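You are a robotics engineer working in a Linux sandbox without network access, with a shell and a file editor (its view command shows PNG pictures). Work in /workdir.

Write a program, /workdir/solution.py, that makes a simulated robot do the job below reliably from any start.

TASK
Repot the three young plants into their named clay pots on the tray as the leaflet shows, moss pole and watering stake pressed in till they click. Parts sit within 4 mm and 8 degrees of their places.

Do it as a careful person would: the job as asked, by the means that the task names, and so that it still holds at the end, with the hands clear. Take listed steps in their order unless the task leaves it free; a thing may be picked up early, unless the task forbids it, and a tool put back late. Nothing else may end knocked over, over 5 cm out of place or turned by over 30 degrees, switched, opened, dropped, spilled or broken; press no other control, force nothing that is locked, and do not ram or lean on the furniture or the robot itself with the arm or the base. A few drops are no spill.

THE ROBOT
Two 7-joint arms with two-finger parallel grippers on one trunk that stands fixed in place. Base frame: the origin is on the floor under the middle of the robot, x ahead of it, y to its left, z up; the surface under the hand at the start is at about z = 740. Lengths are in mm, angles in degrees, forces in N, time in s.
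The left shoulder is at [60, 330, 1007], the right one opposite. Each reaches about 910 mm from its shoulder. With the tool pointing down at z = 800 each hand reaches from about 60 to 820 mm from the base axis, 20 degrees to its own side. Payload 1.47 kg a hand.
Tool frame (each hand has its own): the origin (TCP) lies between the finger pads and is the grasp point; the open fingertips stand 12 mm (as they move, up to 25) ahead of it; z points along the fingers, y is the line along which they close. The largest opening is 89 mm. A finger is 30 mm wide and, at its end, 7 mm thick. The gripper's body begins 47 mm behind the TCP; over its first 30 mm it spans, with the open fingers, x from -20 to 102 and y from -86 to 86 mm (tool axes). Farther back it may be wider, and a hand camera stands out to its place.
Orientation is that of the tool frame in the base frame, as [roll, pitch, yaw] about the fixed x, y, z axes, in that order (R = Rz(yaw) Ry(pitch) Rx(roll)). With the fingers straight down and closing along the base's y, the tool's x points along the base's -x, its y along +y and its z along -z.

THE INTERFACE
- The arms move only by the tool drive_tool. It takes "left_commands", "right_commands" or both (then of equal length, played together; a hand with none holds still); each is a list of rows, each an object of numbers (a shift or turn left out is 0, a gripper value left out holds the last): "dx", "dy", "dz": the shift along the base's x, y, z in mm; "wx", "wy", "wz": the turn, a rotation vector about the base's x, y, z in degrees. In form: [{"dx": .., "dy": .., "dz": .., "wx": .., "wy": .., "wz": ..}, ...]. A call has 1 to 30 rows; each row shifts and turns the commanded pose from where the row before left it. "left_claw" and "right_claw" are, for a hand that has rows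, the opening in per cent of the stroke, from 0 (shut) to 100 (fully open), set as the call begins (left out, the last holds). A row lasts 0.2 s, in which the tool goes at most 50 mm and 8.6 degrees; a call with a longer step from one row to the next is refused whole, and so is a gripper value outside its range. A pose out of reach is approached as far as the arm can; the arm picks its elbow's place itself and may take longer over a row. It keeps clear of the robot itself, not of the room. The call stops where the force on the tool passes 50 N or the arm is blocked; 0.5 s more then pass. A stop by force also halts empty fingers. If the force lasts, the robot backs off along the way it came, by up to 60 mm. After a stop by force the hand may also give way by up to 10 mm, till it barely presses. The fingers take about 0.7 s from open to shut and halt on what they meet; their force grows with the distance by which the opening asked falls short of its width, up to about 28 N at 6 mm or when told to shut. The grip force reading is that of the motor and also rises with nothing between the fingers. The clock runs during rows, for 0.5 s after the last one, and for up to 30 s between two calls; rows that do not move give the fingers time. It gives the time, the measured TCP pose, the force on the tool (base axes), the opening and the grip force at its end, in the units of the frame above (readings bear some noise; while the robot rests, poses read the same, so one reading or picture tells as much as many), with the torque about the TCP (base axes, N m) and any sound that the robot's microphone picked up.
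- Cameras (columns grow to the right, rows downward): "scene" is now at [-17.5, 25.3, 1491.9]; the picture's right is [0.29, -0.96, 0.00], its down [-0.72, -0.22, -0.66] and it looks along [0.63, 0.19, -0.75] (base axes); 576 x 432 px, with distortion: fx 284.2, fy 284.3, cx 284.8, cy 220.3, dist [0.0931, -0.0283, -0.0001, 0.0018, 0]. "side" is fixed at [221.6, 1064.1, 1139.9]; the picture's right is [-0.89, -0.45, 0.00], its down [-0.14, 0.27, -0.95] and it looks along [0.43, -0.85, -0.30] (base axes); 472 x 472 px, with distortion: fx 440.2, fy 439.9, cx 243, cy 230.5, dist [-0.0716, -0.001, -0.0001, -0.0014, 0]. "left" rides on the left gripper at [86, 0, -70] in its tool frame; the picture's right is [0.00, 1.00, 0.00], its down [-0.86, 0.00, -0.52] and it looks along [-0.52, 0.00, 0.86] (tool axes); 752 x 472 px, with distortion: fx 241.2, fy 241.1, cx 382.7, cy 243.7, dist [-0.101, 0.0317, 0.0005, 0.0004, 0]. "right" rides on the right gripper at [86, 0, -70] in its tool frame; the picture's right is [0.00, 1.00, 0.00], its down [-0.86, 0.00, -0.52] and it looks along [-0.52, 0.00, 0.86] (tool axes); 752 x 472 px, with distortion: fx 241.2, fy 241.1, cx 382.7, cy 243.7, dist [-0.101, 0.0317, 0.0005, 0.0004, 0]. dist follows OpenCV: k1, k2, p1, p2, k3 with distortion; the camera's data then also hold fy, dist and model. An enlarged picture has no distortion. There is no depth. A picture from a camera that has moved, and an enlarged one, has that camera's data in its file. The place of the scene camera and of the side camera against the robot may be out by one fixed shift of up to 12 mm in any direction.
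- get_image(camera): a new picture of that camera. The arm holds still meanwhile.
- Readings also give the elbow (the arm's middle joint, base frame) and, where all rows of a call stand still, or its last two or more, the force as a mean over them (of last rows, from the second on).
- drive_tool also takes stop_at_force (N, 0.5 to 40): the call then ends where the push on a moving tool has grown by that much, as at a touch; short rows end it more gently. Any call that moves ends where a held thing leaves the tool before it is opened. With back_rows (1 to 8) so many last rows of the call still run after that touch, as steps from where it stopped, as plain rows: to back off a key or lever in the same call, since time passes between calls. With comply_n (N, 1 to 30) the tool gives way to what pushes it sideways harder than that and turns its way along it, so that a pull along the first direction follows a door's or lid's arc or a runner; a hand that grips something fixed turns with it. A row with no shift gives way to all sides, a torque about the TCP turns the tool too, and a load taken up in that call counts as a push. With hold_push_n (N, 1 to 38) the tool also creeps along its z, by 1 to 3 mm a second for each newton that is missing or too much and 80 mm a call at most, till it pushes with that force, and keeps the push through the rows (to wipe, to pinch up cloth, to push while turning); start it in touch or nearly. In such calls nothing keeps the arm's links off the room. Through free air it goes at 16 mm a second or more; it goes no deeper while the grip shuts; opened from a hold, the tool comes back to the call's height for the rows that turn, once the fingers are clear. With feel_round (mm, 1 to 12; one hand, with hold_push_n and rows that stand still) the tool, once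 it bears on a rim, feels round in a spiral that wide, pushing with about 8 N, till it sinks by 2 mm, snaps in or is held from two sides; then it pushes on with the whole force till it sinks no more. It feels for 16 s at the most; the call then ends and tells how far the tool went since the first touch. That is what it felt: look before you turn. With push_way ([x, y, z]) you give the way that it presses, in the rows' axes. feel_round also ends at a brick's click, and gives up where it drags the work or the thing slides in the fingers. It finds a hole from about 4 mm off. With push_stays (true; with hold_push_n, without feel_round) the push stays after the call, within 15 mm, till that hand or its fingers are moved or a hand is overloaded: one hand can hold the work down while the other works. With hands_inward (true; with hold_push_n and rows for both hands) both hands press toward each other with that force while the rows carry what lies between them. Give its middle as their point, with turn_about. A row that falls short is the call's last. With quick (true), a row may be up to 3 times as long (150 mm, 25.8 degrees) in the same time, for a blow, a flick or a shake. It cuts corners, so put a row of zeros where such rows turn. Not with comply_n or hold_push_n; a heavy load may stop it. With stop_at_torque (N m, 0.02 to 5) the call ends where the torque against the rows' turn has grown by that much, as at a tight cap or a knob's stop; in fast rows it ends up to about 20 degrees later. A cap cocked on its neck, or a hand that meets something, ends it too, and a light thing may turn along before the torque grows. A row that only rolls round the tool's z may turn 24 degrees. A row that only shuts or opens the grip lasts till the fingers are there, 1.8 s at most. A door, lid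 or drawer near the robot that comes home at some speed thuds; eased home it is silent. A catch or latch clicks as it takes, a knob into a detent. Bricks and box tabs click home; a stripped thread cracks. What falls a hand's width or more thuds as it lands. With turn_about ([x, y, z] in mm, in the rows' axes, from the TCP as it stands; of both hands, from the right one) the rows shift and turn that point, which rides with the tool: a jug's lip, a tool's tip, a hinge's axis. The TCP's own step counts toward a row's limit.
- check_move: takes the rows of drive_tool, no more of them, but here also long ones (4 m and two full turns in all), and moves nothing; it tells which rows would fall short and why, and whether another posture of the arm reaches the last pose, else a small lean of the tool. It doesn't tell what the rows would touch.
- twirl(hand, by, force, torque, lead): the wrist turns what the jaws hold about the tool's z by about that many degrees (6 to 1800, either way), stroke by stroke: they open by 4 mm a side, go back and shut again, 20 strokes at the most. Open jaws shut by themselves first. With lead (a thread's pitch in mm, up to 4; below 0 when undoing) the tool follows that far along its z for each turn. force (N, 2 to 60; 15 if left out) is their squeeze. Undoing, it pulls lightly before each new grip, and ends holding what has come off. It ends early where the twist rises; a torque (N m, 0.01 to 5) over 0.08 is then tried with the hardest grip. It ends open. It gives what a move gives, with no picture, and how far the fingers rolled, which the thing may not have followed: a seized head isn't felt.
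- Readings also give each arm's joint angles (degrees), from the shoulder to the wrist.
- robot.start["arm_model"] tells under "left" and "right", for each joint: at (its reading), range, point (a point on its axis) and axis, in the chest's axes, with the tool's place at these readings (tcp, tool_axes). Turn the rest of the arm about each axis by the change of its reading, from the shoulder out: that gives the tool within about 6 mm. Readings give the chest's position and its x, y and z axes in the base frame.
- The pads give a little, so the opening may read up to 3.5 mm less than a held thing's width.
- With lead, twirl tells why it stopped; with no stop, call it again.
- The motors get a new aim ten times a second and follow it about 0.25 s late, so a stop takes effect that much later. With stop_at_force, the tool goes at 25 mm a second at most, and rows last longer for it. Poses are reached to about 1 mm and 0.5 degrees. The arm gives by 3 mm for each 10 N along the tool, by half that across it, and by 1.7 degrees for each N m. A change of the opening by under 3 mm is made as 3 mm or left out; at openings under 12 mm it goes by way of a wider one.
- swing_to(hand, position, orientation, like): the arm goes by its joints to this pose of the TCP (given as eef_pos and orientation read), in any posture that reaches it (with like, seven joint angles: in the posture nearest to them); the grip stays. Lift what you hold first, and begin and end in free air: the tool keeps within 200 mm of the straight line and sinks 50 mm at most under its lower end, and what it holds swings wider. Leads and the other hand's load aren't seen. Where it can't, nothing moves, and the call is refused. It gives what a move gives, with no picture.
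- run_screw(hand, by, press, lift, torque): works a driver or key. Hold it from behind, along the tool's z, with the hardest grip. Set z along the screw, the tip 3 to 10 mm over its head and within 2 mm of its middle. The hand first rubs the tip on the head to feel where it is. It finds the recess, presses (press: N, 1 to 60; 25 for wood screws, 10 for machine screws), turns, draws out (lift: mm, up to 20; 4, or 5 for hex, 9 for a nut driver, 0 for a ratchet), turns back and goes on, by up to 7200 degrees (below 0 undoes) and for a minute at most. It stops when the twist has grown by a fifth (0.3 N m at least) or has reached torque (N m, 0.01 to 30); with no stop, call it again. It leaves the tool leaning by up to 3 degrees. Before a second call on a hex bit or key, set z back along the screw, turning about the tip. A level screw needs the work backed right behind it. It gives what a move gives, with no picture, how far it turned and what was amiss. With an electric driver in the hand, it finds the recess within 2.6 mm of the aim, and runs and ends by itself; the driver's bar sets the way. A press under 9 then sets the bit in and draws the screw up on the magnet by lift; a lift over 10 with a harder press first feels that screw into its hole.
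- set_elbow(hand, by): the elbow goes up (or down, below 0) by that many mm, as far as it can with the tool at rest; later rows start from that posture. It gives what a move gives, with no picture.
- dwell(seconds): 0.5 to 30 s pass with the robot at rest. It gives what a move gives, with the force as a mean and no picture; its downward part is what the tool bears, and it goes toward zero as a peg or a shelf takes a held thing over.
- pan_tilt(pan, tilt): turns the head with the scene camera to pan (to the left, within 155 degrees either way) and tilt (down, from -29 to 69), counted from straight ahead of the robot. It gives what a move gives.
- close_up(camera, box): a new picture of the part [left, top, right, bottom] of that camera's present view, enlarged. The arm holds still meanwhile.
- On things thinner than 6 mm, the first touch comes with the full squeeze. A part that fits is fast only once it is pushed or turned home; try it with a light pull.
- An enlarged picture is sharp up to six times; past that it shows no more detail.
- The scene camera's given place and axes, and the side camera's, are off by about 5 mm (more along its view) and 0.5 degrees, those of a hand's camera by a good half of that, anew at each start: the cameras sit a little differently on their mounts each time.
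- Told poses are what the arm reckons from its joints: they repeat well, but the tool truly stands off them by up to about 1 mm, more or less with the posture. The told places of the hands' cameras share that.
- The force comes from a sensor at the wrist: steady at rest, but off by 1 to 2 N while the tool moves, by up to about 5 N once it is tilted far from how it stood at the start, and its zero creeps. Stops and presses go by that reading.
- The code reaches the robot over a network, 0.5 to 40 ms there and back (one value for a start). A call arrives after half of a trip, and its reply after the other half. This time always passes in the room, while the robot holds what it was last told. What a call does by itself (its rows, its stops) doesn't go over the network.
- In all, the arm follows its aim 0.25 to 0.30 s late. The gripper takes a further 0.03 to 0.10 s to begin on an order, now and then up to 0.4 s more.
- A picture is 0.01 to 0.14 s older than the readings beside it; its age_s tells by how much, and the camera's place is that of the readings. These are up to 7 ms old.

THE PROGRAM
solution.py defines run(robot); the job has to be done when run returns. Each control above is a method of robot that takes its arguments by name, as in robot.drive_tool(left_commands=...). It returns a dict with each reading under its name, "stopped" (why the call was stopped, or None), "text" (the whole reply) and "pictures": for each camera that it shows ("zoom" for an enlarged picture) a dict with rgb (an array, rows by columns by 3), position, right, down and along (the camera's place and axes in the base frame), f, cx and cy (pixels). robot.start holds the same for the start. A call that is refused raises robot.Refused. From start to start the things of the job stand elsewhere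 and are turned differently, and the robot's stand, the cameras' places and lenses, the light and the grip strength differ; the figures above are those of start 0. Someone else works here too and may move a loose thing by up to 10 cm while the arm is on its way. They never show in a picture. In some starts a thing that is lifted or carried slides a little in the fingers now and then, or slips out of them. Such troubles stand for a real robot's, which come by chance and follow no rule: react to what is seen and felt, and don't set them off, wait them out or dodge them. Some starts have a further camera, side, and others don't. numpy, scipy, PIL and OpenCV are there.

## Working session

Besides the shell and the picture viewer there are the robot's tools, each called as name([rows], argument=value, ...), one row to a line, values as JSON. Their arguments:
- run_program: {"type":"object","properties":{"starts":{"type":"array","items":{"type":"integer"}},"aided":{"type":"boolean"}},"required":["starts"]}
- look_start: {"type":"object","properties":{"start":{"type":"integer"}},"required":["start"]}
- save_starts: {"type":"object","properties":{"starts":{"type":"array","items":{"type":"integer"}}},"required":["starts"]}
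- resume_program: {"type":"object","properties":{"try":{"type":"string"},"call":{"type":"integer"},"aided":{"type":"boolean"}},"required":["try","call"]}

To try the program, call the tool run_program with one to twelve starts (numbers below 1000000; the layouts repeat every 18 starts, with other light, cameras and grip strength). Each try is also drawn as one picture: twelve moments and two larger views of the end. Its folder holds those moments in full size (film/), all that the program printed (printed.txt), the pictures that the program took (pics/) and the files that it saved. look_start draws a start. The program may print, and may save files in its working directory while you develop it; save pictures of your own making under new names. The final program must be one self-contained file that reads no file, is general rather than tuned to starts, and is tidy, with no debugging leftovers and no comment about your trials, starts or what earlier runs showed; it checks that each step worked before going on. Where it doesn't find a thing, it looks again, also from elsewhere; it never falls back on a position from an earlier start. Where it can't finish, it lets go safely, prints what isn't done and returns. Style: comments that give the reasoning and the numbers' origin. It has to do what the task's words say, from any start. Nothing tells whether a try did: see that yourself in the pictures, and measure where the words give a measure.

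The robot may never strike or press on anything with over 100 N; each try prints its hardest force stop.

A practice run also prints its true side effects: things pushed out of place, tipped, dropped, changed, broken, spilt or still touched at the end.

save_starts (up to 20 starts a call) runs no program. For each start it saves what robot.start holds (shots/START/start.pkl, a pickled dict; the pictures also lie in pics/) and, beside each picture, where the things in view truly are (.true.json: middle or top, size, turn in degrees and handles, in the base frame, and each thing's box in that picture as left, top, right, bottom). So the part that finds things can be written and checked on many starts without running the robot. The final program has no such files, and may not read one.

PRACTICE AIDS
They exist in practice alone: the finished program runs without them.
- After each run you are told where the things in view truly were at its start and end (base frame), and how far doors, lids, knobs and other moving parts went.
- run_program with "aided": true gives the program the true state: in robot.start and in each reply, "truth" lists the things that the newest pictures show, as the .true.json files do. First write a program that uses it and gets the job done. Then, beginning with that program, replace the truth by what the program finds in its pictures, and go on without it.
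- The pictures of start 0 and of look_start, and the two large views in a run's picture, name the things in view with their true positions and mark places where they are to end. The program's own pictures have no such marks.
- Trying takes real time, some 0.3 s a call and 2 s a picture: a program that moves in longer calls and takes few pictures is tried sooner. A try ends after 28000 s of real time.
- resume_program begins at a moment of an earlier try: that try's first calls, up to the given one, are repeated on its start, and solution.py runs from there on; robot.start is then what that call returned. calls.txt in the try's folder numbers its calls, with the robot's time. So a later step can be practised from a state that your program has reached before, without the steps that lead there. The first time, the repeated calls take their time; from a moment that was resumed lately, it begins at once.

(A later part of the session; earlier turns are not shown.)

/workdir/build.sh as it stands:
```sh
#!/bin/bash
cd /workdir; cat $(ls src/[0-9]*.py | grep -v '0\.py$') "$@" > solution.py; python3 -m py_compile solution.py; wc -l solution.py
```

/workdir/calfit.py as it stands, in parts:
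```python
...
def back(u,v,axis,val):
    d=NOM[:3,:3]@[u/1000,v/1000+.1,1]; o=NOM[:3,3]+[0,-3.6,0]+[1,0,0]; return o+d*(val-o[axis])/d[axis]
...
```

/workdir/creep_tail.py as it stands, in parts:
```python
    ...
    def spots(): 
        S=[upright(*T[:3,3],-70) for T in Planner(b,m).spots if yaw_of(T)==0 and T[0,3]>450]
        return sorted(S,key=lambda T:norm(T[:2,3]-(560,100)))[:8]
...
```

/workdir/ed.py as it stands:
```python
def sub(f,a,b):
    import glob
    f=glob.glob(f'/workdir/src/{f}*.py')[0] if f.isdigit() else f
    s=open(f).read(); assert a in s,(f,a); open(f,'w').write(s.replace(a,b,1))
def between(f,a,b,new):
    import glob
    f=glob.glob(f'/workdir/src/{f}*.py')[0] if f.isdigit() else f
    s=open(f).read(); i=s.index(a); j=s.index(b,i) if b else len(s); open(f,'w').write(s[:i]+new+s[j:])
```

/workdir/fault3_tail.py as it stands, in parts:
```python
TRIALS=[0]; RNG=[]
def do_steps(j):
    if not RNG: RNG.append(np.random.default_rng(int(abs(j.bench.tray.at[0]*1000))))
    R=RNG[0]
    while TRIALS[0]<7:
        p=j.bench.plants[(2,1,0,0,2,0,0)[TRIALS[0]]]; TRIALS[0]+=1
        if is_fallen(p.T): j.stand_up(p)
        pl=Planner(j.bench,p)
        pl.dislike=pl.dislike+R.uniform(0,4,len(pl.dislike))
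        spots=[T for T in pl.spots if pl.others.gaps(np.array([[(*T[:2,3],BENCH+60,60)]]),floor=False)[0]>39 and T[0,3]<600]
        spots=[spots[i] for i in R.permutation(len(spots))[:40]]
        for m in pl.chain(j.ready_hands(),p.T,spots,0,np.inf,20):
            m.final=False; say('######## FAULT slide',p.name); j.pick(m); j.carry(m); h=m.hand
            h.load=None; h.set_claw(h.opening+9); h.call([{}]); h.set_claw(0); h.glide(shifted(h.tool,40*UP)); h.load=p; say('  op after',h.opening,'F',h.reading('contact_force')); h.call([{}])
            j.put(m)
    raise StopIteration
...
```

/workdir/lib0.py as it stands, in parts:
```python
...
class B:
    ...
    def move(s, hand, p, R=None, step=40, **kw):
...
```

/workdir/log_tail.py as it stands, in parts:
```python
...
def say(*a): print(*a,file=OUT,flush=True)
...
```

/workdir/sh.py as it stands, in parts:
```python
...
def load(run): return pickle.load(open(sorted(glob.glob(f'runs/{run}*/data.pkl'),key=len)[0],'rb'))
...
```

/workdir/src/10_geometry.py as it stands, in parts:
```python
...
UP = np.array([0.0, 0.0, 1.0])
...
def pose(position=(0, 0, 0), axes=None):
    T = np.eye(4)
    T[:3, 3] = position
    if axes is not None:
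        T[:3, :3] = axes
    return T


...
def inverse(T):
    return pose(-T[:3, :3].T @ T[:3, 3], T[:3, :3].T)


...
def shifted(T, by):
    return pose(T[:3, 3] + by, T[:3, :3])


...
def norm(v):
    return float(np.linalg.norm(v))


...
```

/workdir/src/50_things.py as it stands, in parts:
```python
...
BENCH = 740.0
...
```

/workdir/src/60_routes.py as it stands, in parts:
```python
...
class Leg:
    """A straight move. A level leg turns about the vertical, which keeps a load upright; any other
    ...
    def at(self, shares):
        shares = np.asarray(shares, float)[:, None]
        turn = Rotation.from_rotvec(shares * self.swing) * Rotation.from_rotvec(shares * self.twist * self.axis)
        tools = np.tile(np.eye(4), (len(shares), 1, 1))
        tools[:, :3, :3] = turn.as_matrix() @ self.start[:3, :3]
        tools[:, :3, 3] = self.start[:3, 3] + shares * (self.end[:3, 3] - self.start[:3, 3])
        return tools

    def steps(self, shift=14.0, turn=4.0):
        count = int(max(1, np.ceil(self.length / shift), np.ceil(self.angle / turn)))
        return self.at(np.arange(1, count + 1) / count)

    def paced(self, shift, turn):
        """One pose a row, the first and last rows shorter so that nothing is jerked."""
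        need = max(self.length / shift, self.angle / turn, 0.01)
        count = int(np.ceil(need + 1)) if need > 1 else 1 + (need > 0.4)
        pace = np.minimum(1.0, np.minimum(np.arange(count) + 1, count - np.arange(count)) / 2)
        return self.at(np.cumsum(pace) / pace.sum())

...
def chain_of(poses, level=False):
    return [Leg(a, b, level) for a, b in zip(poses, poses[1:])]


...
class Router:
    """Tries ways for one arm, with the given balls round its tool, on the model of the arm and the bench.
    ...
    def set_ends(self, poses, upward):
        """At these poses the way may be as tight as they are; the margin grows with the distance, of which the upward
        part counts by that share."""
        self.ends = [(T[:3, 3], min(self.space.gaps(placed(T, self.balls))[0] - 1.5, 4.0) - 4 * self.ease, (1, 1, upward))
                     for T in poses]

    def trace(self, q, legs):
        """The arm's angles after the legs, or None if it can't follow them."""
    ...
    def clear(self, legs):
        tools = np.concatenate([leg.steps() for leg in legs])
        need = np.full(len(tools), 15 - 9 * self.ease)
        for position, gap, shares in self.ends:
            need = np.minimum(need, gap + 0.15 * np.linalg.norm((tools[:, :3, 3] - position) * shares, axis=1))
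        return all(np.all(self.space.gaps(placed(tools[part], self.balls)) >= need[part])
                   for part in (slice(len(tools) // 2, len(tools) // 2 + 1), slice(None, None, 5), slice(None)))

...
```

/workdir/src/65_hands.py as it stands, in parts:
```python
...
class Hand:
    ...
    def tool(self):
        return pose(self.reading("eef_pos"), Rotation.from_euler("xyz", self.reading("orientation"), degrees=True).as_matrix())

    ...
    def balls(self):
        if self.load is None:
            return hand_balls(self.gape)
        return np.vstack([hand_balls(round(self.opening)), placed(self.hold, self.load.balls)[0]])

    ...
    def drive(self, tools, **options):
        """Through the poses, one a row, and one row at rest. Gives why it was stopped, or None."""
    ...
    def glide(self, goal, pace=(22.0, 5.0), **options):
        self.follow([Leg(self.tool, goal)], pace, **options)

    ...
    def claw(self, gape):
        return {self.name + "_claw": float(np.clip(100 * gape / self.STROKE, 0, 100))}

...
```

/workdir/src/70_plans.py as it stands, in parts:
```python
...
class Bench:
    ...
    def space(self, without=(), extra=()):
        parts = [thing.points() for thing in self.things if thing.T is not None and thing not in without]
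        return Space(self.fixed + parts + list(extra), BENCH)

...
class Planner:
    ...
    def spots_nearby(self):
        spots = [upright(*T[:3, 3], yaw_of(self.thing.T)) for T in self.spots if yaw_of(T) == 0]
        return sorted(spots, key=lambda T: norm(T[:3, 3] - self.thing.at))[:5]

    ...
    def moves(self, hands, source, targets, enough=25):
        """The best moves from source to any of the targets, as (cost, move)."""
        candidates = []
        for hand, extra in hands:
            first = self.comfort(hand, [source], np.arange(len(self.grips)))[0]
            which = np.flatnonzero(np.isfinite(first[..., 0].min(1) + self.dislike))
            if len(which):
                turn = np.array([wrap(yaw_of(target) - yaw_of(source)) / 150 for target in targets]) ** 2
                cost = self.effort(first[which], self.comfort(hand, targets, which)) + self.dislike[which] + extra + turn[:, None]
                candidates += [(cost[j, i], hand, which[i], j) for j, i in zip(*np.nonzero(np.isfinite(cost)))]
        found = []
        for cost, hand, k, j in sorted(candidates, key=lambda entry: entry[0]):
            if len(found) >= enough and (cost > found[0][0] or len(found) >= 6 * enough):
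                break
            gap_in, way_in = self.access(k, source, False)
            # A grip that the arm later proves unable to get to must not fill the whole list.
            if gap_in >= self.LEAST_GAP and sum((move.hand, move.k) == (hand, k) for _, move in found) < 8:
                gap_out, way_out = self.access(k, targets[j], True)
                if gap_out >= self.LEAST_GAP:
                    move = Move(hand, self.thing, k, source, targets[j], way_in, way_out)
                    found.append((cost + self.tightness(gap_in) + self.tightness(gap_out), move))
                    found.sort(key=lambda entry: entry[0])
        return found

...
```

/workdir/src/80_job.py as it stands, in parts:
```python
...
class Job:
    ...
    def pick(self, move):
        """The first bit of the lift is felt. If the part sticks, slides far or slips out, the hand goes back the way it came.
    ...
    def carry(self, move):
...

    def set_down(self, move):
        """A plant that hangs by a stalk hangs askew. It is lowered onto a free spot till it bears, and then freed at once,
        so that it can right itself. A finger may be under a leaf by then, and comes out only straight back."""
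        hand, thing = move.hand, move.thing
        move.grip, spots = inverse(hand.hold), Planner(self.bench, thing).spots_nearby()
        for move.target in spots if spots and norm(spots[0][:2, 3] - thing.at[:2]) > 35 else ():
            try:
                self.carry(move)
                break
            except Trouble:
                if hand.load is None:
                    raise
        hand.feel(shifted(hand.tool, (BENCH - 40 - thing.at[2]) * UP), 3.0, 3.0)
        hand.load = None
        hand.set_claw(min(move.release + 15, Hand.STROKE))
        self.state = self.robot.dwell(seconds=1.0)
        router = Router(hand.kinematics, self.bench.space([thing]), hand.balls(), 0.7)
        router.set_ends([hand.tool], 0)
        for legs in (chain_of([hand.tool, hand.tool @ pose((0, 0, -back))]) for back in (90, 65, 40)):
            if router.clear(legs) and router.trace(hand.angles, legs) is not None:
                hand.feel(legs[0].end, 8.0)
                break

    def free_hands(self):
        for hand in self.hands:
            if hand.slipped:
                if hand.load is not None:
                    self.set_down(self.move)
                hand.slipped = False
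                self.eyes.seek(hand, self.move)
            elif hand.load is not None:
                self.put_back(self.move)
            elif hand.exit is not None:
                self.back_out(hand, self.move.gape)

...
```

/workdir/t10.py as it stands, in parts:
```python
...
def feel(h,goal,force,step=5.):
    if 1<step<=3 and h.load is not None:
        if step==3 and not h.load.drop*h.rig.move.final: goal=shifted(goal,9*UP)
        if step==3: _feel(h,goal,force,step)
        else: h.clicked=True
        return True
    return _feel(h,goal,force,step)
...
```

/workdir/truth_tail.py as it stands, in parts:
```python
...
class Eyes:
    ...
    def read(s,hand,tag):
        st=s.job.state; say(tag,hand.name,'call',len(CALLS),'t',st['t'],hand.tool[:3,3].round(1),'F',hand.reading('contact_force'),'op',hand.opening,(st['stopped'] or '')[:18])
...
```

```bash
cd /workdir && cat sh.py; python3 sh.py 051_start109 10 11 12 13; python3 - <<'E'
import pickle
D=pickle.load(open('/workdir/runs/051_start109/data.pkl','rb'))
for i,c in enumerate(D['calls'][55:70],56): print(i,c['name'],c['args'],c['right_eef_pos'],c['right_contact_force'],c['right_opening'],(c['stopped'] or '')[:40])
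E
```

```text
from rectv import *
def load(run): return pickle.load(open(sorted(glob.glob(f'runs/{run}*/data.pkl'),key=len)[0],'rb'))
if __name__=='__main__':
    D=load(sys.argv[1])
    if len(sys.argv)==2:
        print([(i,d['tag'],d['cam'][0],d['thing']) for i,d in enumerate(D['data'])])
    else:
        ims=[]
        for i in sys.argv[2:]:
            d=D['data'][int(i)]; im=np.ascontiguousarray(d['pic']['rgb']).copy(); cv2.putText(im,f"{i} {d['tag']}",(5,18),0,.6,(255,255,0),2); ims.append(im)
        sheet('a.png',ims,2)
56 drive_tool {'right_claw': 30.96846846846847} [547.1, 308.8, 890.8] [0.4, 0.3, -1.8] 28.3 
57 drive_tool {} [547.0, 308.8, 891.1] [0.4, 0.3, -1.7] 28.3 
58 drive_tool {'right_claw': 0.0} [547.2, 308.8, 891.5] [0.4, 0.2, 0.1] 27.6 
59 drive_tool {} [547.0, 308.1, 931.2] [0.3, 0.3, -1.6] 27.6 
60 drive_tool {} [546.7, 308.5, 931.4] [0.6, 0.4, -1.4] 27.6 
61 drive_tool {} [547.3, 307.6, 890.8] [0.4, 0.3, -1.5] 27.6 Traceback (most recent call last):
  File "<stdin>", line 3, in <module>
KeyError: 'right_eef_pos'
```

View /workdir/a.png

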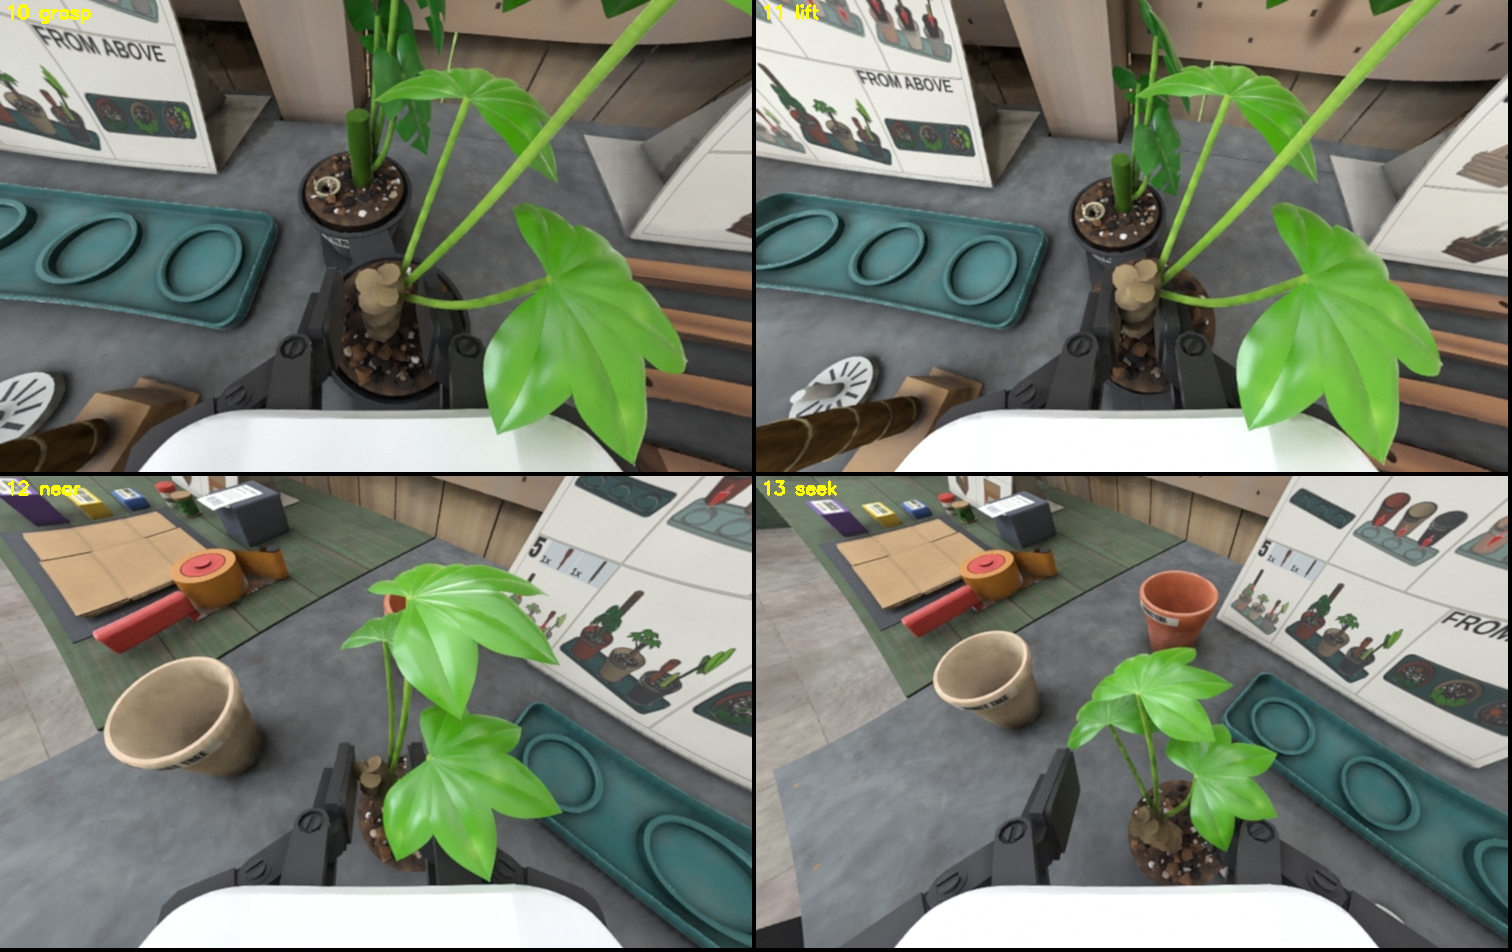

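```bash
cd /workdir && python3 - <<'E'
from ed import *
s=open('src/80_job.py').read()
i=s.index('    def set_down(self, move):'); k=s.index('    def free_hands(self):')
s=s[:i]+'''    def set_down(self, move):
        """A plant that hangs by its stalks hangs askew. It is lowered onto a free spot till it bears, and then freed at once,
        so that it can right itself. Leaves may lie on the fingers by then, so these sink to the stub and go straight back."""
        hand, thing, height = move.hand, move.thing, BENCH + move.grip[2, 3]
        move.grip, spots = inverse(hand.hold), Planner(self.bench, thing).spots_nearby()
        for move.target in spots if spots and norm(spots[0][:2, 3] - thing.at[:2]) > 35 else ():
            try:
                self.carry(move)
                break
            except Trouble:
                if hand.load is None:
                    raise
        hand.feel(shifted(hand.tool, (BENCH - 40 - thing.at[2]) * UP), 3.0, 3.0)
        hand.load, hand.gape = None, min(move.release + 6, Hand.STROKE)
        sunk = shifted(hand.tool, np.clip(height - hand.tool[2, 3], -40, 0) * UP)
        hand.drive(Leg(hand.tool, sunk).steps(), stop_at_force=4.0, **hand.claw(hand.gape))
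        router = Router(hand.kinematics, self.bench.space([thing]), hand.balls(), 0.7)
        router.set_ends([hand.tool], 0)
        for legs in (chain_of([hand.tool, hand.tool @ pose((0, 0, -back))]) for back in (90, 65, 40)):
            if router.clear(legs) and router.trace(hand.angles, legs) is not None:
                hand.feel(legs[0].end, 8.0)
                break

'''+s[k:]
open('src/80_job.py','w').write(s)
sub('70','''        candidates = []
        for hand, extra in hands:
            first =''','''        candidates = []
        for hand, extra in hands if targets else ():
            first =''')
s=open('fault3_tail.py').read()
s=s.replace("TRIALS[0]<7","TRIALS[0]<8").replace("(2,1,0,0,2,0,0)","(2,1,0,1,0,0,1,0)")
s=s.replace(">39 and T[0,3]<600]",">30 and T[0,3]<600] or pl.spots")
s=s.replace("say('######## FAULT slide',p.name); j.pick(m); j.carry(m); h=m.hand","by=R.uniform(26,40) if TRIALS[0]>1 else R.uniform(18,26); say('######## FAULT slide',p.name,round(by)); j.pick(m); j.carry(m); h=m.hand; h.glide(shifted(h.tool,(by-40)*UP))")
s=s.replace("h.glide(shifted(h.tool,40*UP)); h.load=p;","h.drive(Leg(h.tool,shifted(h.tool,40*UP)).paced(22,5)); h.load=p;")
open('fault3_tail.py','w').write(s)
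E
./build.sh log_tail.py fault3_tail.py
```

```text
2391 solution.py
```

run_program(starts=[117,110,112,109], aided=true)

```text
start 117: the program ran to its end; ended at 296 s after 157 calls; force stops 0; side effects: none; picture: runs/052_start117/film.png
truly, at the start (base frame, mm): windowsill tray middle [724.0, 155.0, 750.0], turned -93.0 degrees; terracotta windowsill pot middle [716.0, 461.0, 790.0], turned -151.0 degrees; drain disc middle [601.0, 242.0, 755.0], turned -174.0 degrees; young monstera middle [728.0, -213.0, 861.0], turned -4.0 degrees; cream windowsill pot middle [521.0, 527.0, 790.0], turned -29.0 degrees; drain disc middle [437.0, 154.0, 755.0], turned -81.0 degrees; young money tree middle [614.0, -206.0, 856.0], turned -4.0 degrees; slate windowsill pot middle [519.0, 352.0, 790.0], turned 170.0 degrees; drain disc middle [581.0, 76.0, 755.0], turned 45.0 degrees; young elephant ear middle [499.0, -197.0, 872.0], turned -4.0 degrees; moss pole middle [579.0, -48.0, 857.0], turned -62.0 degrees; watering stake middle [526.0, -76.0, 808.0], turned -62.0 degrees; nursery pack middle [614.0, -196.0, 777.0], turned -94.0 degrees; cedar slat middle [577.0, -519.0, 750.0], turned -91.0 degrees; cedar slat middle [525.0, -515.0, 750.0], turned -88.0 degrees; cedar slat middle [629.0, -523.0, 750.0], turned -89.0 degrees
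truly, at the end (base frame, mm): windowsill tray middle [724.0, 155.0, 750.0], turned -93.0 degrees; terracotta windowsill pot middle [716.0, 461.0, 790.0], turned -151.0 degrees; drain disc middle [601.0, 242.0, 755.0], turned -174.0 degrees; young monstera middle [728.0, -213.0, 861.0], turned -4.0 degrees; cream windowsill pot middle [521.0, 527.0, 790.0], turned -29.0 degrees; drain disc middle [437.0, 154.0, 755.0], turned -81.0 degrees; young money tree middle [726.0, 618.0, 848.0], turned 132.0 degrees; slate windowsill pot middle [519.0, 352.0, 790.0], turned 170.0 degrees; drain disc middle [581.0, 76.0, 755.0], turned 45.0 degrees; young elephant ear middle [413.0, 10.0, 864.0], turned -2.0 degrees; moss pole middle [579.0, -48.0, 857.0], turned -62.0 degrees; watering stake middle [526.0, -76.0, 808.0], turned -62.0 degrees
truly, parts that move: brown carton right wall turns from 90 (shut) to 0 (open) degrees: 2 at the start, 2 to 2 on the way, 2 at the end; brown carton back top flap turns from 90 (shut) to 0 (open) degrees: 0 at the start, 0 to 0 on the way, 0 at the end; brown carton right top flap turns from 90 (shut) to 0 (open) degrees: -0 at the start, -0 to -0 on the way, -0 at the end
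Looking again, as the money tree slid down in the fingers 2.
Looking again, as the money tree slid down in the fingers 4.
Looking again, as the money tree slid down in the fingers 7.
Not in place: terracotta pot, cream pot, slate pot, drain disc for the terracotta pot, drain disc for the cream pot, drain disc for the slate pot, elephant ear, money tree, monstera, moss pole, watering stake.

start 110: the program ran to its end; ended at 115 s after 47 calls; force stops 0; side effects: none; picture: runs/052_start110/film.png
truly, at the start (base frame, mm): windowsill tray middle [707.0, 206.0, 750.0], turned -90.0 degrees; terracotta windowsill pot middle [707.0, 539.0, 790.0], turned 10.0 degrees; drain disc middle [494.0, 525.0, 755.0], turned 143.0 degrees; young monstera middle [812.0, -101.0, 861.0], turned 5.0 degrees; cream windowsill pot middle [495.0, 410.0, 790.0], turned -89.0 degrees; drain disc middle [567.0, 211.0, 755.0], turned 15.0 degrees; young money tree middle [698.0, -113.0, 856.0], turned 5.0 degrees; slate windowsill pot middle [416.0, 256.0, 790.0], turned -56.0 degrees; drain disc middle [453.0, 123.0, 755.0], turned 149.0 degrees; young elephant ear middle [583.0, -123.0, 872.0], turned 5.0 degrees; moss pole middle [594.0, 27.0, 857.0], turned -96.0 degrees; watering stake middle [534.0, 33.0, 808.0], turned -96.0 degrees; cane block middle [564.0, 30.0, 759.0], turned -96.0 degrees; cedar slat middle [525.0, -415.0, 750.0], turned -88.0 degrees; nursery pack middle [697.0, -103.0, 777.0], turned -85.0 degrees; cedar slat middle [577.0, -419.0, 750.0], turned -91.0 degrees
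truly, at the end (base frame, mm): windowsill tray middle [707.0, 206.0, 750.0], turned -90.0 degrees; terracotta windowsill pot middle [707.0, 539.0, 790.0], turned 10.0 degrees; drain disc middle [494.0, 525.0, 755.0], turned 143.0 degrees; young monstera middle [812.0, -101.0, 861.0], turned 5.0 degrees; cream windowsill pot middle [495.0, 410.0, 790.0], turned -89.0 degrees; drain disc middle [567.0, 211.0, 755.0], turned 15.0 degrees; young money tree middle [698.0, -113.0, 856.0], turned 5.0 degrees; slate windowsill pot middle [416.0, 256.0, 790.0], turned -56.0 degrees; drain disc middle [453.0, 123.0, 755.0], turned 149.0 degrees; young elephant ear middle [445.0, -189.0, 780.0], turned 9.0 degrees; moss pole middle [594.0, 27.0, 857.0], turned -96.0 degrees; watering stake middle [534.0, 33.0, 808.0], turned -96.0 degrees
Looking again, as the elephant ear slipped out of the fingers 1.
Not in place: terracotta pot, cream pot, slate pot, drain disc for the terracotta pot, drain disc for the cream pot, drain disc for the slate pot, elephant ear, money tree, monstera, moss pole, watering stake.

start 112: the program ran to its end; ended at 361 s after 170 calls; force stops 0; side effects: none; picture: runs/052_start112/film.png
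truly, at the start (base frame, mm): windowsill tray middle [726.0, 153.0, 750.0], turned -89.0 degrees; terracotta windowsill pot middle [681.0, 556.0, 790.0], turned 20.0 degrees; drain disc middle [586.0, 183.0, 755.0], turned 4.0 degrees; young monstera middle [715.0, -182.0, 861.0], turned 12.0 degrees; cream windowsill pot middle [395.0, 428.0, 790.0], turned 117.0 degrees; drain disc middle [494.0, 128.0, 755.0], turned 69.0 degrees; young money tree middle [604.0, -207.0, 856.0], turned 12.0 degrees; slate windowsill pot middle [459.0, 266.0, 790.0], turned -101.0 degrees; drain disc middle [584.0, 66.0, 755.0], turned -17.0 degrees; young elephant ear middle [491.0, -230.0, 872.0], turned 12.0 degrees; moss pole middle [524.0, -30.0, 857.0], turned -84.0 degrees; watering stake middle [464.0, -36.0, 808.0], turned -84.0 degrees; nursery pack middle [602.0, -197.0, 777.0], turned -78.0 degrees; cane block middle [494.0, -33.0, 759.0], turned -84.0 degrees; cedar slat middle [525.0, -515.0, 750.0], turned -88.0 degrees; cedar slat middle [577.0, -519.0, 750.0], turned -91.0 degrees
truly, at the end (base frame, mm): windowsill tray middle [726.0, 153.0, 750.0], turned -89.0 degrees; terracotta windowsill pot middle [681.0, 556.0, 790.0], turned 20.0 degrees; drain disc middle [586.0, 183.0, 755.0], turned 4.0 degrees; young monstera middle [715.0, -182.0, 861.0], turned 12.0 degrees; cream windowsill pot middle [395.0, 428.0, 790.0], turned 117.0 degrees; drain disc middle [494.0, 128.0, 755.0], turned 69.0 degrees; young money tree middle [457.0, 615.0, 848.0], turned 116.0 degrees; slate windowsill pot middle [459.0, 266.0, 790.0], turned -101.0 degrees; drain disc middle [584.0, 66.0, 755.0], turned -17.0 degrees; young elephant ear middle [560.0, 338.0, 864.0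], turned 17.0 degrees; moss pole middle [524.0, -30.0, 857.0], turned -84.0 degrees; watering stake middle [464.0, -36.0, 808.0], turned -84.0 degrees
truly, parts that move: brown carton right bottom flap turns from 90 (shut) to 0 (open) degrees: -0 at the start, -0 to -0 on the way, -0 at the end; brown carton right wall turns from 90 (shut) to 0 (open) degrees: 2 at the start, 2 to 2 on the way, 2 at the end; brown carton back bottom flap turns from 90 (shut) to 0 (open) degrees: 0 at the start, 0 to 0 on the way, 0 at the end
Looking again, as the elephant ear is not where it was.
Looking again, as the money tree slid down in the fingers 2.
Looking again, as the money tree slid down in the fingers 4.
Looking again, as the money tree slid down in the fingers 7.
Not in place: terracotta pot, cream pot, slate pot, drain disc for the terracotta pot, drain disc for the cream pot, drain disc for the slate pot, elephant ear, money tree, monstera, moss pole, watering stake.

start 109: the program ran to its end; ended at 850 s after 369 calls; force stops 0; side effects: rp monstera is still touched; picture: runs/052_start109/film.png
truly, at the start (base frame, mm): windowsill tray middle [728.0, 67.0, 750.0], turned -89.0 degrees; terracotta windowsill pot middle [741.0, 418.0, 790.0], turned -91.0 degrees; drain disc middle [550.0, 157.0, 755.0], turned 18.0 degrees; young monstera middle [796.0, -237.0, 861.0], turned 24.0 degrees; cream windowsill pot middle [482.0, 494.0, 790.0], turned 152.0 degrees; drain disc middle [586.0, 14.0, 755.0], turned -6.0 degrees; young money tree middle [692.0, -284.0, 856.0], turned 24.0 degrees; slate windowsill pot middle [418.0, 183.0, 790.0], turned -19.0 degrees; drain disc middle [386.0, -42.0, 755.0], turned -78.0 degrees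; young elephant ear middle [587.0, -330.0, 872.0], turned 24.0 degrees; moss pole middle [589.0, -92.0, 857.0], turned -93.0 degrees; watering stake middle [529.0, -88.0, 808.0], turned -93.0 degrees; nursery pack middle [688.0, -275.0, 777.0], turned -66.0 degrees; cedar slat middle [525.0, -565.0, 750.0], turned -88.0 degrees; cedar slat middle [577.0, -569.0, 750.0], turned -91.0 degrees; cedar slat middle [629.0, -573.0, 750.0], turned -90.0 degrees
truly, at the end (base frame, mm): windowsill tray middle [728.0, 67.0, 750.0], turned -89.0 degrees; terracotta windowsill pot middle [741.0, 418.0, 790.0], turned -91.0 degrees; drain disc middle [550.0, 157.0, 755.0], turned 18.0 degrees; young monstera middle [260.0, 818.0, 1136.0], turned -167.0 degrees; cream windowsill pot middle [482.0, 494.0, 790.0], turned 152.0 degrees; drain disc middle [586.0, 14.0, 755.0], turned -6.0 degrees; young money tree middle [583.0, 297.0, 848.0], turned 5.0 degrees; slate windowsill pot middle [418.0, 183.0, 790.0], turned -19.0 degrees; drain disc middle [386.0, -42.0, 755.0], turned -78.0 degrees; young elephant ear middle [421.0, -191.0, 864.0], turned 1.0 degrees; moss pole middle [589.0, -92.0, 857.0], turned -93.0 degrees; watering stake middle [529.0, -88.0, 808.0], turned -93.0 degrees
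truly, parts that move: brown carton right wall turns from 90 (shut) to 0 (open) degrees: 2 at the start, 2 to 2 on the way, 2 at the end; brown carton back top flap turns from 90 (shut) to 0 (open) degrees: 0 at the start, 0 to 0 on the way, 0 at the end
Looking again, as the money tree slid down in the fingers 2.
Looking again, as the monstera slipped out of the fingers 3.
Looking again, as the money tree slid down in the fingers 4.
Looking again, as the monstera slipped out of the fingers 5.
Looking again, as the monstera slipped out of the fingers 6.
Looking again, as the money tree slid down in the fingers 7.
Looking again, as the monstera is not where it was.
Looking again, as not to be found: monstera.
Looking again, as not to be found: monstera.
Looking again, as not to be found: monstera.
Not in place: terracotta pot, cream pot, slate pot, drain disc for the terracotta pot, drain disc for the cream pot, drain disc for the slate pot, elephant ear, money tree, monstera, moss pole, watering stake.
```

```bash
cd /workdir; for n in 117 112 109 110; do echo == $n; grep -v "^    \(entry\|grasp\|lift\)\|^  lifted\|^=== survey" runs/052_start$n/log.txt | cut -c1-170 | head -75; done
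```

```text
== 117
   c13 t22 open [3, 4, 5, 6, 7, 8, 11, 10, 9, 12, 13] skew [90.2, 90.2, -19.8] ['err [-3  6  0] y1', 'err [-4  6  0] y1', 'err [-4  3  0] y1'] [[719, 157], [611, -191], [
######## FAULT slide elephant ear 21
--- elephant ear right az -81 tilt 30  STOPOVER [420.  30.] c13 t22
  op after 20.5 F [-0.1 -0.1 -1.8]
    load m 0.82 SLID [-3.2 -4.3 29.8] [ 1.5 -5.9 -1.1] err [ -2 -14   3] y0 TILT 6
    feel 4.0 stop short [ 0.3 -0.8 11. ] F [ 0.3 -0.3  0.3] c36
    feel 4.0 stop short [-0.4  3.  24.7] F [-0.5 -0.2  0.7] c38
    out p7 elephant ear ev 265 moved [-7.  -8.9] y-2 err [0 1 0] y0
######## FAULT slide money tree 26
--- money tree left az -105 tilt 59 t STOPOVER [700. 590.] c41 t72
  op after 20.5 F [ 1.6 -1.3 -5.1]
!!! TROUBLE the money tree slid down in the fingers 2 c68 t117
    set_down c68 t117
    feel 3.0 stop short [ 0.7  0.1 32.2] F [ 2.3 -0.8 -3.4] c69
    seek p12 err [-1  1  0] y-1 [([716.0, 600.0, 848.0], 0)] F [ 1.8 -1.  -3.3]
   c83 t144 open [3, 4, 5, 6, 7, 8, 11, 10, 9, 12, 13] skew [90.2, 150.6, -18.6] ['err [-3  6  0] y1', 'err [-1  1  0] y-1', 'err [0 1 0] y0'] [[719, 157], [611, -191], [
######## FAULT slide money tree 29
--- money tree left az -44 tilt 59 t STOPOVER [700. 590.] c83 t144
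  op after 17.2 F [-0.9 -1.2 -5.1]
!!! TROUBLE the money tree slid down in the fingers 4 c103 t183
    set_down c103 t183
    feel 3.0 stop short [ 0.6  0.4 34.9] F [-1.4 -1.4 -3. ] c104
    seek p20 err [-1  0  0] y-2 [([720.0, 601.0, 848.0], 0)] F [-0.6 -0.9 -3. ]
   c118 t209 open [3, 4, 5, 6, 7, 8, 11, 10, 9, 12, 13] skew [90.2, -171.2, -18.6] ['err [-3  6  0] y1', 'err [-1  0  0] y-2', 'err [0 1 0] y0'] [[719, 157], [611, -191],
######## FAULT slide money tree 34
--- money tree left az -59 tilt 59 t STOPOVER [700. 590.] c118 t209
  op after 17.6 F [-2.3 -1.4 -4.1]
!!! TROUBLE the money tree slid down in the fingers 7 c140 t252
    set_down c140 t252
    feel 3.0 stop short [ 0.5  0.5 35.5] F [-1.5 -0.8 -2.6] c141
    seek p28 err [-2  0  0] y-3 [([726.0, 618.0, 848.0], 0)] F [-1.9 -1.  -2.2]
   c156 t281 open [3, 4, 5, 6, 7, 8, 11, 10, 9, 12, 13] skew [90.2, -137.1, -18.6] ['err [-3  6  0] y1', 'err [-2  0  0] y-3', 'err [0 1 0] y0'] [[719, 157], [611, -191],
END c157 t296 cpu 66
== 112
   c13 t22 open [3, 4, 5, 6, 7, 8, 11, 10, 9, 12, 13] skew [101.8, 101.8, -8.2] ['err [1 4 0] y1', 'err [-1  4  0] y1', 'err [0 2 0] y1'] [[725, 154], [602, -194], [494, 
######## FAULT slide elephant ear 25
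--- elephant ear left az -81 tilt 30  STOPOVER [560. 380.] c13 t22
  op after 15.6 F [ 0.4  0.1 -2.5]
    load m 0.46 SLID [14.5 -8.5  4.2] [10.7  3.7  7.5] err [-11  17  28] y-17 TILT 12
    feel 4.0 stop short [-0.3  0.5 29.7] F [ 0.6  0.1 -2.3] c39
    out p7 elephant ear ev -244 moved [0. 0.] y0 err [ 3 34  0] y-17
!!! TROUBLE the elephant ear is not where it was c44 t90
   c55 t108 open [3, 4, 5, 6, 7, 8, 11, 10, 9, 12, 13] skew [101.8, 101.8, -4.0] ['err [1 4 0] y1', 'err [-1  4  0] y1', 'err [0 1 0] y0'] [[725, 154], [602, -194], [494,
######## FAULT slide money tree 37
--- money tree left az -29 tilt 59 t STOPOVER [490. 590.] c55 t108
  op after 16.8 F [ 0.   0.1 -1.5]
!!! TROUBLE the money tree slid down in the fingers 2 c78 t178
    set_down c78 t178
    feel 3.0 stop short [ 0.6  0.1 41. ] F [ 0.6 -0.1  0.5] c79
    seek p15 err [-1  1  0] y-1 [([504.0, 611.0, 848.0], 0)] F [0.  0.3 0.2]
   c94 t207 open [3, 4, 5, 6, 7, 8, 11, 10, 9, 12, 13] skew [101.8, -135.3, -4.0] ['err [1 4 0] y1', 'err [-1  1  0] y-1', 'err [0 1 0] y0'] [[725, 154], [602, -194], [49
######## FAULT slide money tree 27
--- money tree left az -180 tilt 59 t STOPOVER [420. 590.] c94 t207
  op after 22.8 F [ 0.5  0.  -2.8]
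!!! TROUBLE the money tree slid down in the fingers 4 c117 t252
    set_down c117 t252
    feel 3.0 stop short [ 0.3  0.6 31.4] F [ 0.4  0.  -1.5] c118
    seek p23 err [0 0 0] y0 [([434.0, 623.0, 848.0], 0)] F [ 0.3 -0.3 -1. ]
   c132 t277 open [3, 4, 5, 6, 7, 8, 11, 10, 9, 12, 13] skew [101.8, -127.3, -4.0] ['err [1 4 0] y1', 'err [0 0 0] y0', 'err [0 1 0] y0'] [[725, 154], [602, -194], [494, 
######## FAULT slide money tree 34
--- money tree left az -180 tilt 74 t STOPOVER [420. 590.] c132 t277
  op after 23.6 F [ 0.6 -0.1 -2.6]
!!! TROUBLE the money tree slid down in the fingers 7 c154 t319
    set_down c154 t319
    feel 3.0 stop short [ 0.1 -0.3 37.7] F [ 0.3 -0.2 -1. ] c155
    seek p31 err [1 0 0] y0 [([457.0, 615.0, 848.0], 0)] F [ 0.7 -0.3 -0.7]
   c169 t345 open [3, 4, 5, 6, 7, 8, 11, 10, 9, 12, 13] skew [101.8, -154.3, -4.0] ['err [1 4 0] y1', 'err [1 0 0] y0', 'err [0 1 0] y0'] [[725, 154], [602, -194], [494, 
END c170 t361 cpu 109
== 109
   c13 t22 open [3, 4, 5, 6, 7, 8, 11, 10, 9, 12, 13] skew [113.1, 113.1, 3.1] ['err [3 5 0] y0', 'err [2 5 0] y0', 'err [2 4 0] y0'] [[729, 70], [690, -270], [563, -87],
######## FAULT slide elephant ear 25
--- elephant ear right az -81 tilt 30  STOPOVER [ 420. -180.] c13 t22
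  op after 16.3 F [ 0.2  0.1 -1.9]
    load m 0.48 SLID [  3.3 -10.3  19.7] [ 3.3 -0.8 -4.5] err [-10  -1  10] y-1 TILT 5
    feel 4.0 stop short [ 0.8  0.2 15.2] F [0.4 0.6 0.4] c36
    out p7 elephant ear ev 236 moved [-0.4 -1.6] y1 err [0 1 0] y0
######## FAULT slide money tree 32
--- money tree right az -14 tilt 59 t STOPOVER [560. 310.] c41 t75
  op after 26.9 F [ 0.2  0.4 -1.3]
!!! TROUBLE the money tree slid down in the fingers 2 c63 t110
    set_down c63 t110
    feel 3.0 stop short [-0.6  0.8 35.5] F [0.4 0.3 0.3] c64
    seek p12 err [ 6 41  6] y15 TILT 9 [([560.0, 263.0, 852.0], 9)] F [0.2 0.2 1. ]
    RISE dF [ 0.2  0.4 -0.7]
   c80 t141 open [3, 4, 5, 6, 7, 8, 11, 10, 9, 12, 13] skew [113.1, 133.6, -20.6] ['err [3 5 0] y0', 'err [1 3 0] y0', 'err [0 1 0] y0'] [[729, 70], [690, -270], [563, -8
######## FAULT slide monstera 34
--- monstera right az -40 tilt 60 t STOPOVER [420. 380.] c80 t141
  op after 0.0 F [0.1 0.6 0.3]
!!! TROUBLE the monstera slipped out of the fingers 3 c99 t203
    seek p19 err [0 1 0] y-1 [([443.0, 379.0, 853.0], 0)] F [0.1 0.6 0.2]
   c113 t229 open [3, 4, 5, 6, 7, 8, 11, 10, 9, 12, 13] skew [-151.3, 133.6, -20.6] ['err [0 1 0] y-1', 'err [1 3 0] y0', 'err [0 1 0] y0'] [[729, 70], [690, -270], [563,
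######## FAULT slide money tree 28
--- money tree left az -150 tilt 59 t STOPOVER [560. 310.] c113 t229
  op after 17.5 F [-0.8 -0.6 -2.1]
!!! TROUBLE the money tree slid down in the fingers 4 c135 t271
    set_down c135 t271
    feel 3.0 stop short [ 0.6 -0.9 32.8] F [-0.2 -1.  -0.6] c136
    seek p27 err [-1 -1  0] y2 [([547.0, 281.0, 848.0], 0)] F [-0.8 -0.8  0.1]
   c150 t298 open [3, 4, 5, 6, 7, 8, 11, 10, 9, 12, 13] skew [-151.3, 79.6, -20.6] ['err [0 1 0] y-1', 'err [-1 -1  0] y2', 'err [0 1 0] y0'] [[729, 70], [690, -270], [56
######## FAULT slide monstera 27
--- monstera right az -90 tilt 45 t STOPOVER [420. 380.] c150 t298
  op after 0.0 F [ 0.5  0.4 -0.1]
!!! TROUBLE the monstera slipped out of the fingers 5 c168 t336
    seek p34 err [-1  1  0] y0 [([426.0, 382.0, 853.0], 0)] F [ 0.5  0.4 -0.2]
   c182 t357 open [3, 4, 5, 6, 7, 8, 11, 10, 9, 12, 13] skew [-115.4, 79.6, -20.6] ['err [-1  1  0] y0', 'err [-1 -1  0] y2', 'err [0 1 0] y0'] [[729, 70], [690, -270], [
######## FAULT slide monstera 28
--- monstera right az -90 tilt 45 t STOPOVER [420. 380.] c182 t357
  op after 0.0 F [ 0.4 -0.1  0. ]
!!! TROUBLE the monstera slipped out of the fingers 6 c200 t391
    seek p41 err [-1  1  0] y-1 [([426.0, 383.0, 853.0], 0)] F [0.5 0.  0. ]
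    RISE dF [0.1 0.2 0.6]
   c214 t412 open [3, 4, 5, 6, 7, 8, 11, 10, 9, 12, 13] skew [-113.6, 79.6, -20.6] ['err [-1  1  0] y-1', 'err [-1 -1  0] y2', 'err [0 1 0] y0'] [[729, 70], [690, -270], 
######## FAULT slide money tree 33
--- money tree left az -105 tilt 59 t STOPOVER [560. 310.] c214 t412
  op after 21.1 F [-0.3 -0.3 -2.3]
!!! TROUBLE the money tree slid down in the fingers 7 c237 t455
    set_down c237 t455
    feel 3.0 stop short [ 0.2  0.2 37.1] F [ 0.2 -0.4 -0.4] c238
    seek p49 err [0 0 0] y1 [([583.0, 297.0, 848.0], 0)] F [-0.6 -0.5 -0.1]
   c252 t483 open [3, 4, 5, 6, 7, 8, 11, 10, 9, 12, 13] skew [-113.6, 95.0, -20.6] ['err [-1  1  0] y-1', 'err [0 0 0] y1', 'err [0 1 0] y0'] [[729, 70], [690, -270], [56
######## FAULT slide monstera 27
--- monstera left az 177 tilt 80 t STOPOVER [700. 590.] c252 t483
  op after 25.2 F [ 0.4 -1.2 -2.5]
    load m 0.37  err [ 4  1 34] y4 TILT 15
    feel 4.0 stop short [-0.1  0.5 35.8] F [ 0.7 -0.9 -0.7] c278
    out p57 monstera ev -261 moved [0. 0.] y0 err [ 94 -16   0] y14 TILT 5
!!! TROUBLE the monstera is not where it was c283 t543
!!! TROUBLE not to be found: monstera c311 t610
!!! TROUBLE not to be found: monstera c339 t711
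!!! TROUBLE not to be found: monstera c367 t815
END c369 t850 cpu 440
== 110
   c13 t22 open [3, 4, 5, 6, 7, 8, 11, 10, 9, 12, 13] skew [96.0, 96.0, -14.0] ['err [0 0 0] y1', 'err [0 0 0] y1', 'err [ 1 -2  0] y1'] [[708, 205], [697, -104], [565, 2
######## FAULT slide elephant ear 24
--- elephant ear right az -81 tilt 30  STOPOVER [420. -40.] c13 t22
  op after 0.0 F [0.8 0.6 0.2]
!!! TROUBLE the elephant ear slipped out of the fingers 1 c32 t60
    seek p6 err [-23 140  35] y-9 TILT 80 [([445.0, -189.0, 780.0], 80)] F [0.6 0.6 0.3]
   c46 t82 open [3, 4, 5, 6, 7, 8, 11, 10, 9, 12, 13] skew [96.0, 96.0, -19.9] ['err [0 0 0] y1', 'err [0 0 0] y1', 'err [-19 113  63] y-9 TILT 80'] [[708, 205], [697, -1
END c47 t115 cpu 55
```

```bash
cd /workdir && python3 sh.py 052_start109 55 56 57 58; python3 - <<'E'
import pickle
D=pickle.load(open('/workdir/runs/052_start109/data.pkl','rb'))
for i,c in enumerate(D['calls'][272:290],273):
    if 'left_eef_pos' in c: print(i,c['name'],c['args'] if c['name']!='swing_to' else '',c['left_eef_pos'],c['left_contact_force'],c['left_opening'],(c['stopped'] or '')[:40])
E
cat runs/0{2,3,4,5}[0-9]_*/printed.txt | grep "Looking again" | sed 's/ [0-9]\.$/./' | sort | uniq -c | sort -rn | head -40 | cut -c1-150
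```

```text
273 drive_tool {} [690.2, 600.7, 914.6] [0.4, -1.2, -2.6] 25.2 
274 drive_tool {} [689.3, 601.3, 888.6] [0.9, -1.1, -2.3] 25.2 
276 drive_tool {} [690.9, 600.0, 883.5] [0.4, -1.4, -2.3] 25.2 
277 drive_tool {} [689.6, 600.9, 884.1] [0.5, -1.5, -2.1] 25.2 
278 drive_tool {'stop_at_force': 4.0} [689.9, 601.2, 874.6] [0.7, -0.9, -0.7] 25.2 stopped in row 6 (left hand): the force 
279 drive_tool {'left_claw': 39.63963963963965} [689.9, 601.1, 874.1] [0.7, -1.5, -1.8] 34.8 
280 drive_tool {'stop_at_force': 4.0} [689.5, 600.2, 847.8] [0.4, -0.8, -0.7] 34.8 
281 drive_tool {'left_claw': 60.810810810810814} [689.4, 600.3, 847.8] [0.3, -0.9, -0.7] 54.0 
282 drive_tool {'stop_at_force': 8.0} [621.1, 603.2, 860.5] [0.9, -1.2, -2.9] 54.5 
284 drive_tool {} [621.2, 603.1, 1129.4] [0.7, -1.0, -2.5] 54.5 
285 swing_to  [489.3, 526.1, 1248.5] [0.5, -0.6, -2.4] 54.0 
286 swing_to  [500.1, 450.2, 1149.5] [0.2, -0.7, -1.9] 54.0 
287 drive_tool {'left_claw': 100.0} [500.2, 450.2, 1149.7] [0.2, -0.5, -2.2] 88.8 
289 swing_to  [500.6, 129.8, 1149.3] [0.7, -0.5, -1.9] 88.8 
290 drive_tool {'left_claw': 100.0} [499.9, 130.3, 1149.6] [0.6, -0.6, -2.0] 88.8 
     37 Looking again, as not to be found: monstera.
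     20 Looking again, as the monstera is not where it was.
     12 Looking again, as the money tree did not come along as it was taken.
     12 Looking again, as not to be found: money tree.
     10 Looking again, as the money tree slid down in the fingers.
      9 Looking again, as the money tree is not where it was.
      8 Looking again, as the elephant ear slipped out of the fingers.
      7 Looking again, as the monstera slid down in the fingers.
      7 Looking again, as the left arm fell short.
      6 Looking again, as no free way to carry the monstera.
      5 Looking again, as the monstera slipped out of the fingers.
      5 Looking again, as the monstera did not come along as it was taken.
      5 Looking again, as the cream pot is not where it was.
      4 Looking again, as the moss pole did not come along as it was taken.
      4 Looking again, as the elephant ear did not come along as it was taken.
      4 Looking again, as the drain disc for the slate pot is not where it was.
      4 Looking again, as not to be found: drain disc for the slate pot.
      3 Looking again, as the watering stake did not come along as it was taken.
      3 Looking again, as the terracotta pot is not where it was.
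      3 Looking again, as the slate pot is not where it was.
      3 Looking again, as the right arm fell short.
      3 Looking again, as the monstera does not go into its place.
      3 Looking again, as the money tree does not go into its place.
      3 Looking again, as the elephant ear does not go into its place.
      3 Looking again, as the drain disc for the terracotta pot is not where it was.
      3 Looking again, as not to be found: moss pole.
      3 Looking again, as no grip found for the terracotta pot.
      3 Looking again, as no grip found for the elephant ear.
      3 Looking again, as no grip found for the drain disc for the slate pot.
      2 Looking again, as the money tree slipped out of the fingers.
      2 Looking again, as the fingers met something on their way to the monstera.
      2 Looking again, as the drain disc for the cream pot is not where it was.
      2 Looking again, as no free way to carry the drain disc for the slate pot.
      2 Looking again, as fault money tree.
      2 Looking again, as fault elephant ear.
      1 Looking again, as the right arm was stopped: stopped in row 3 (right hand): the held thing left the tool; the commanded pose is now the measur
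      1 Looking again, as the moss pole does not sit in its place.
      1 Looking again, as the left arm was stopped: stopped in row 5 (left hand): the held thing left the tool; the commanded pose is now the measured
      1 Looking again, as the fingers met something on their way to the slate pot.
      1 Looking again, as the fingers met something on their way to the money tree.
```

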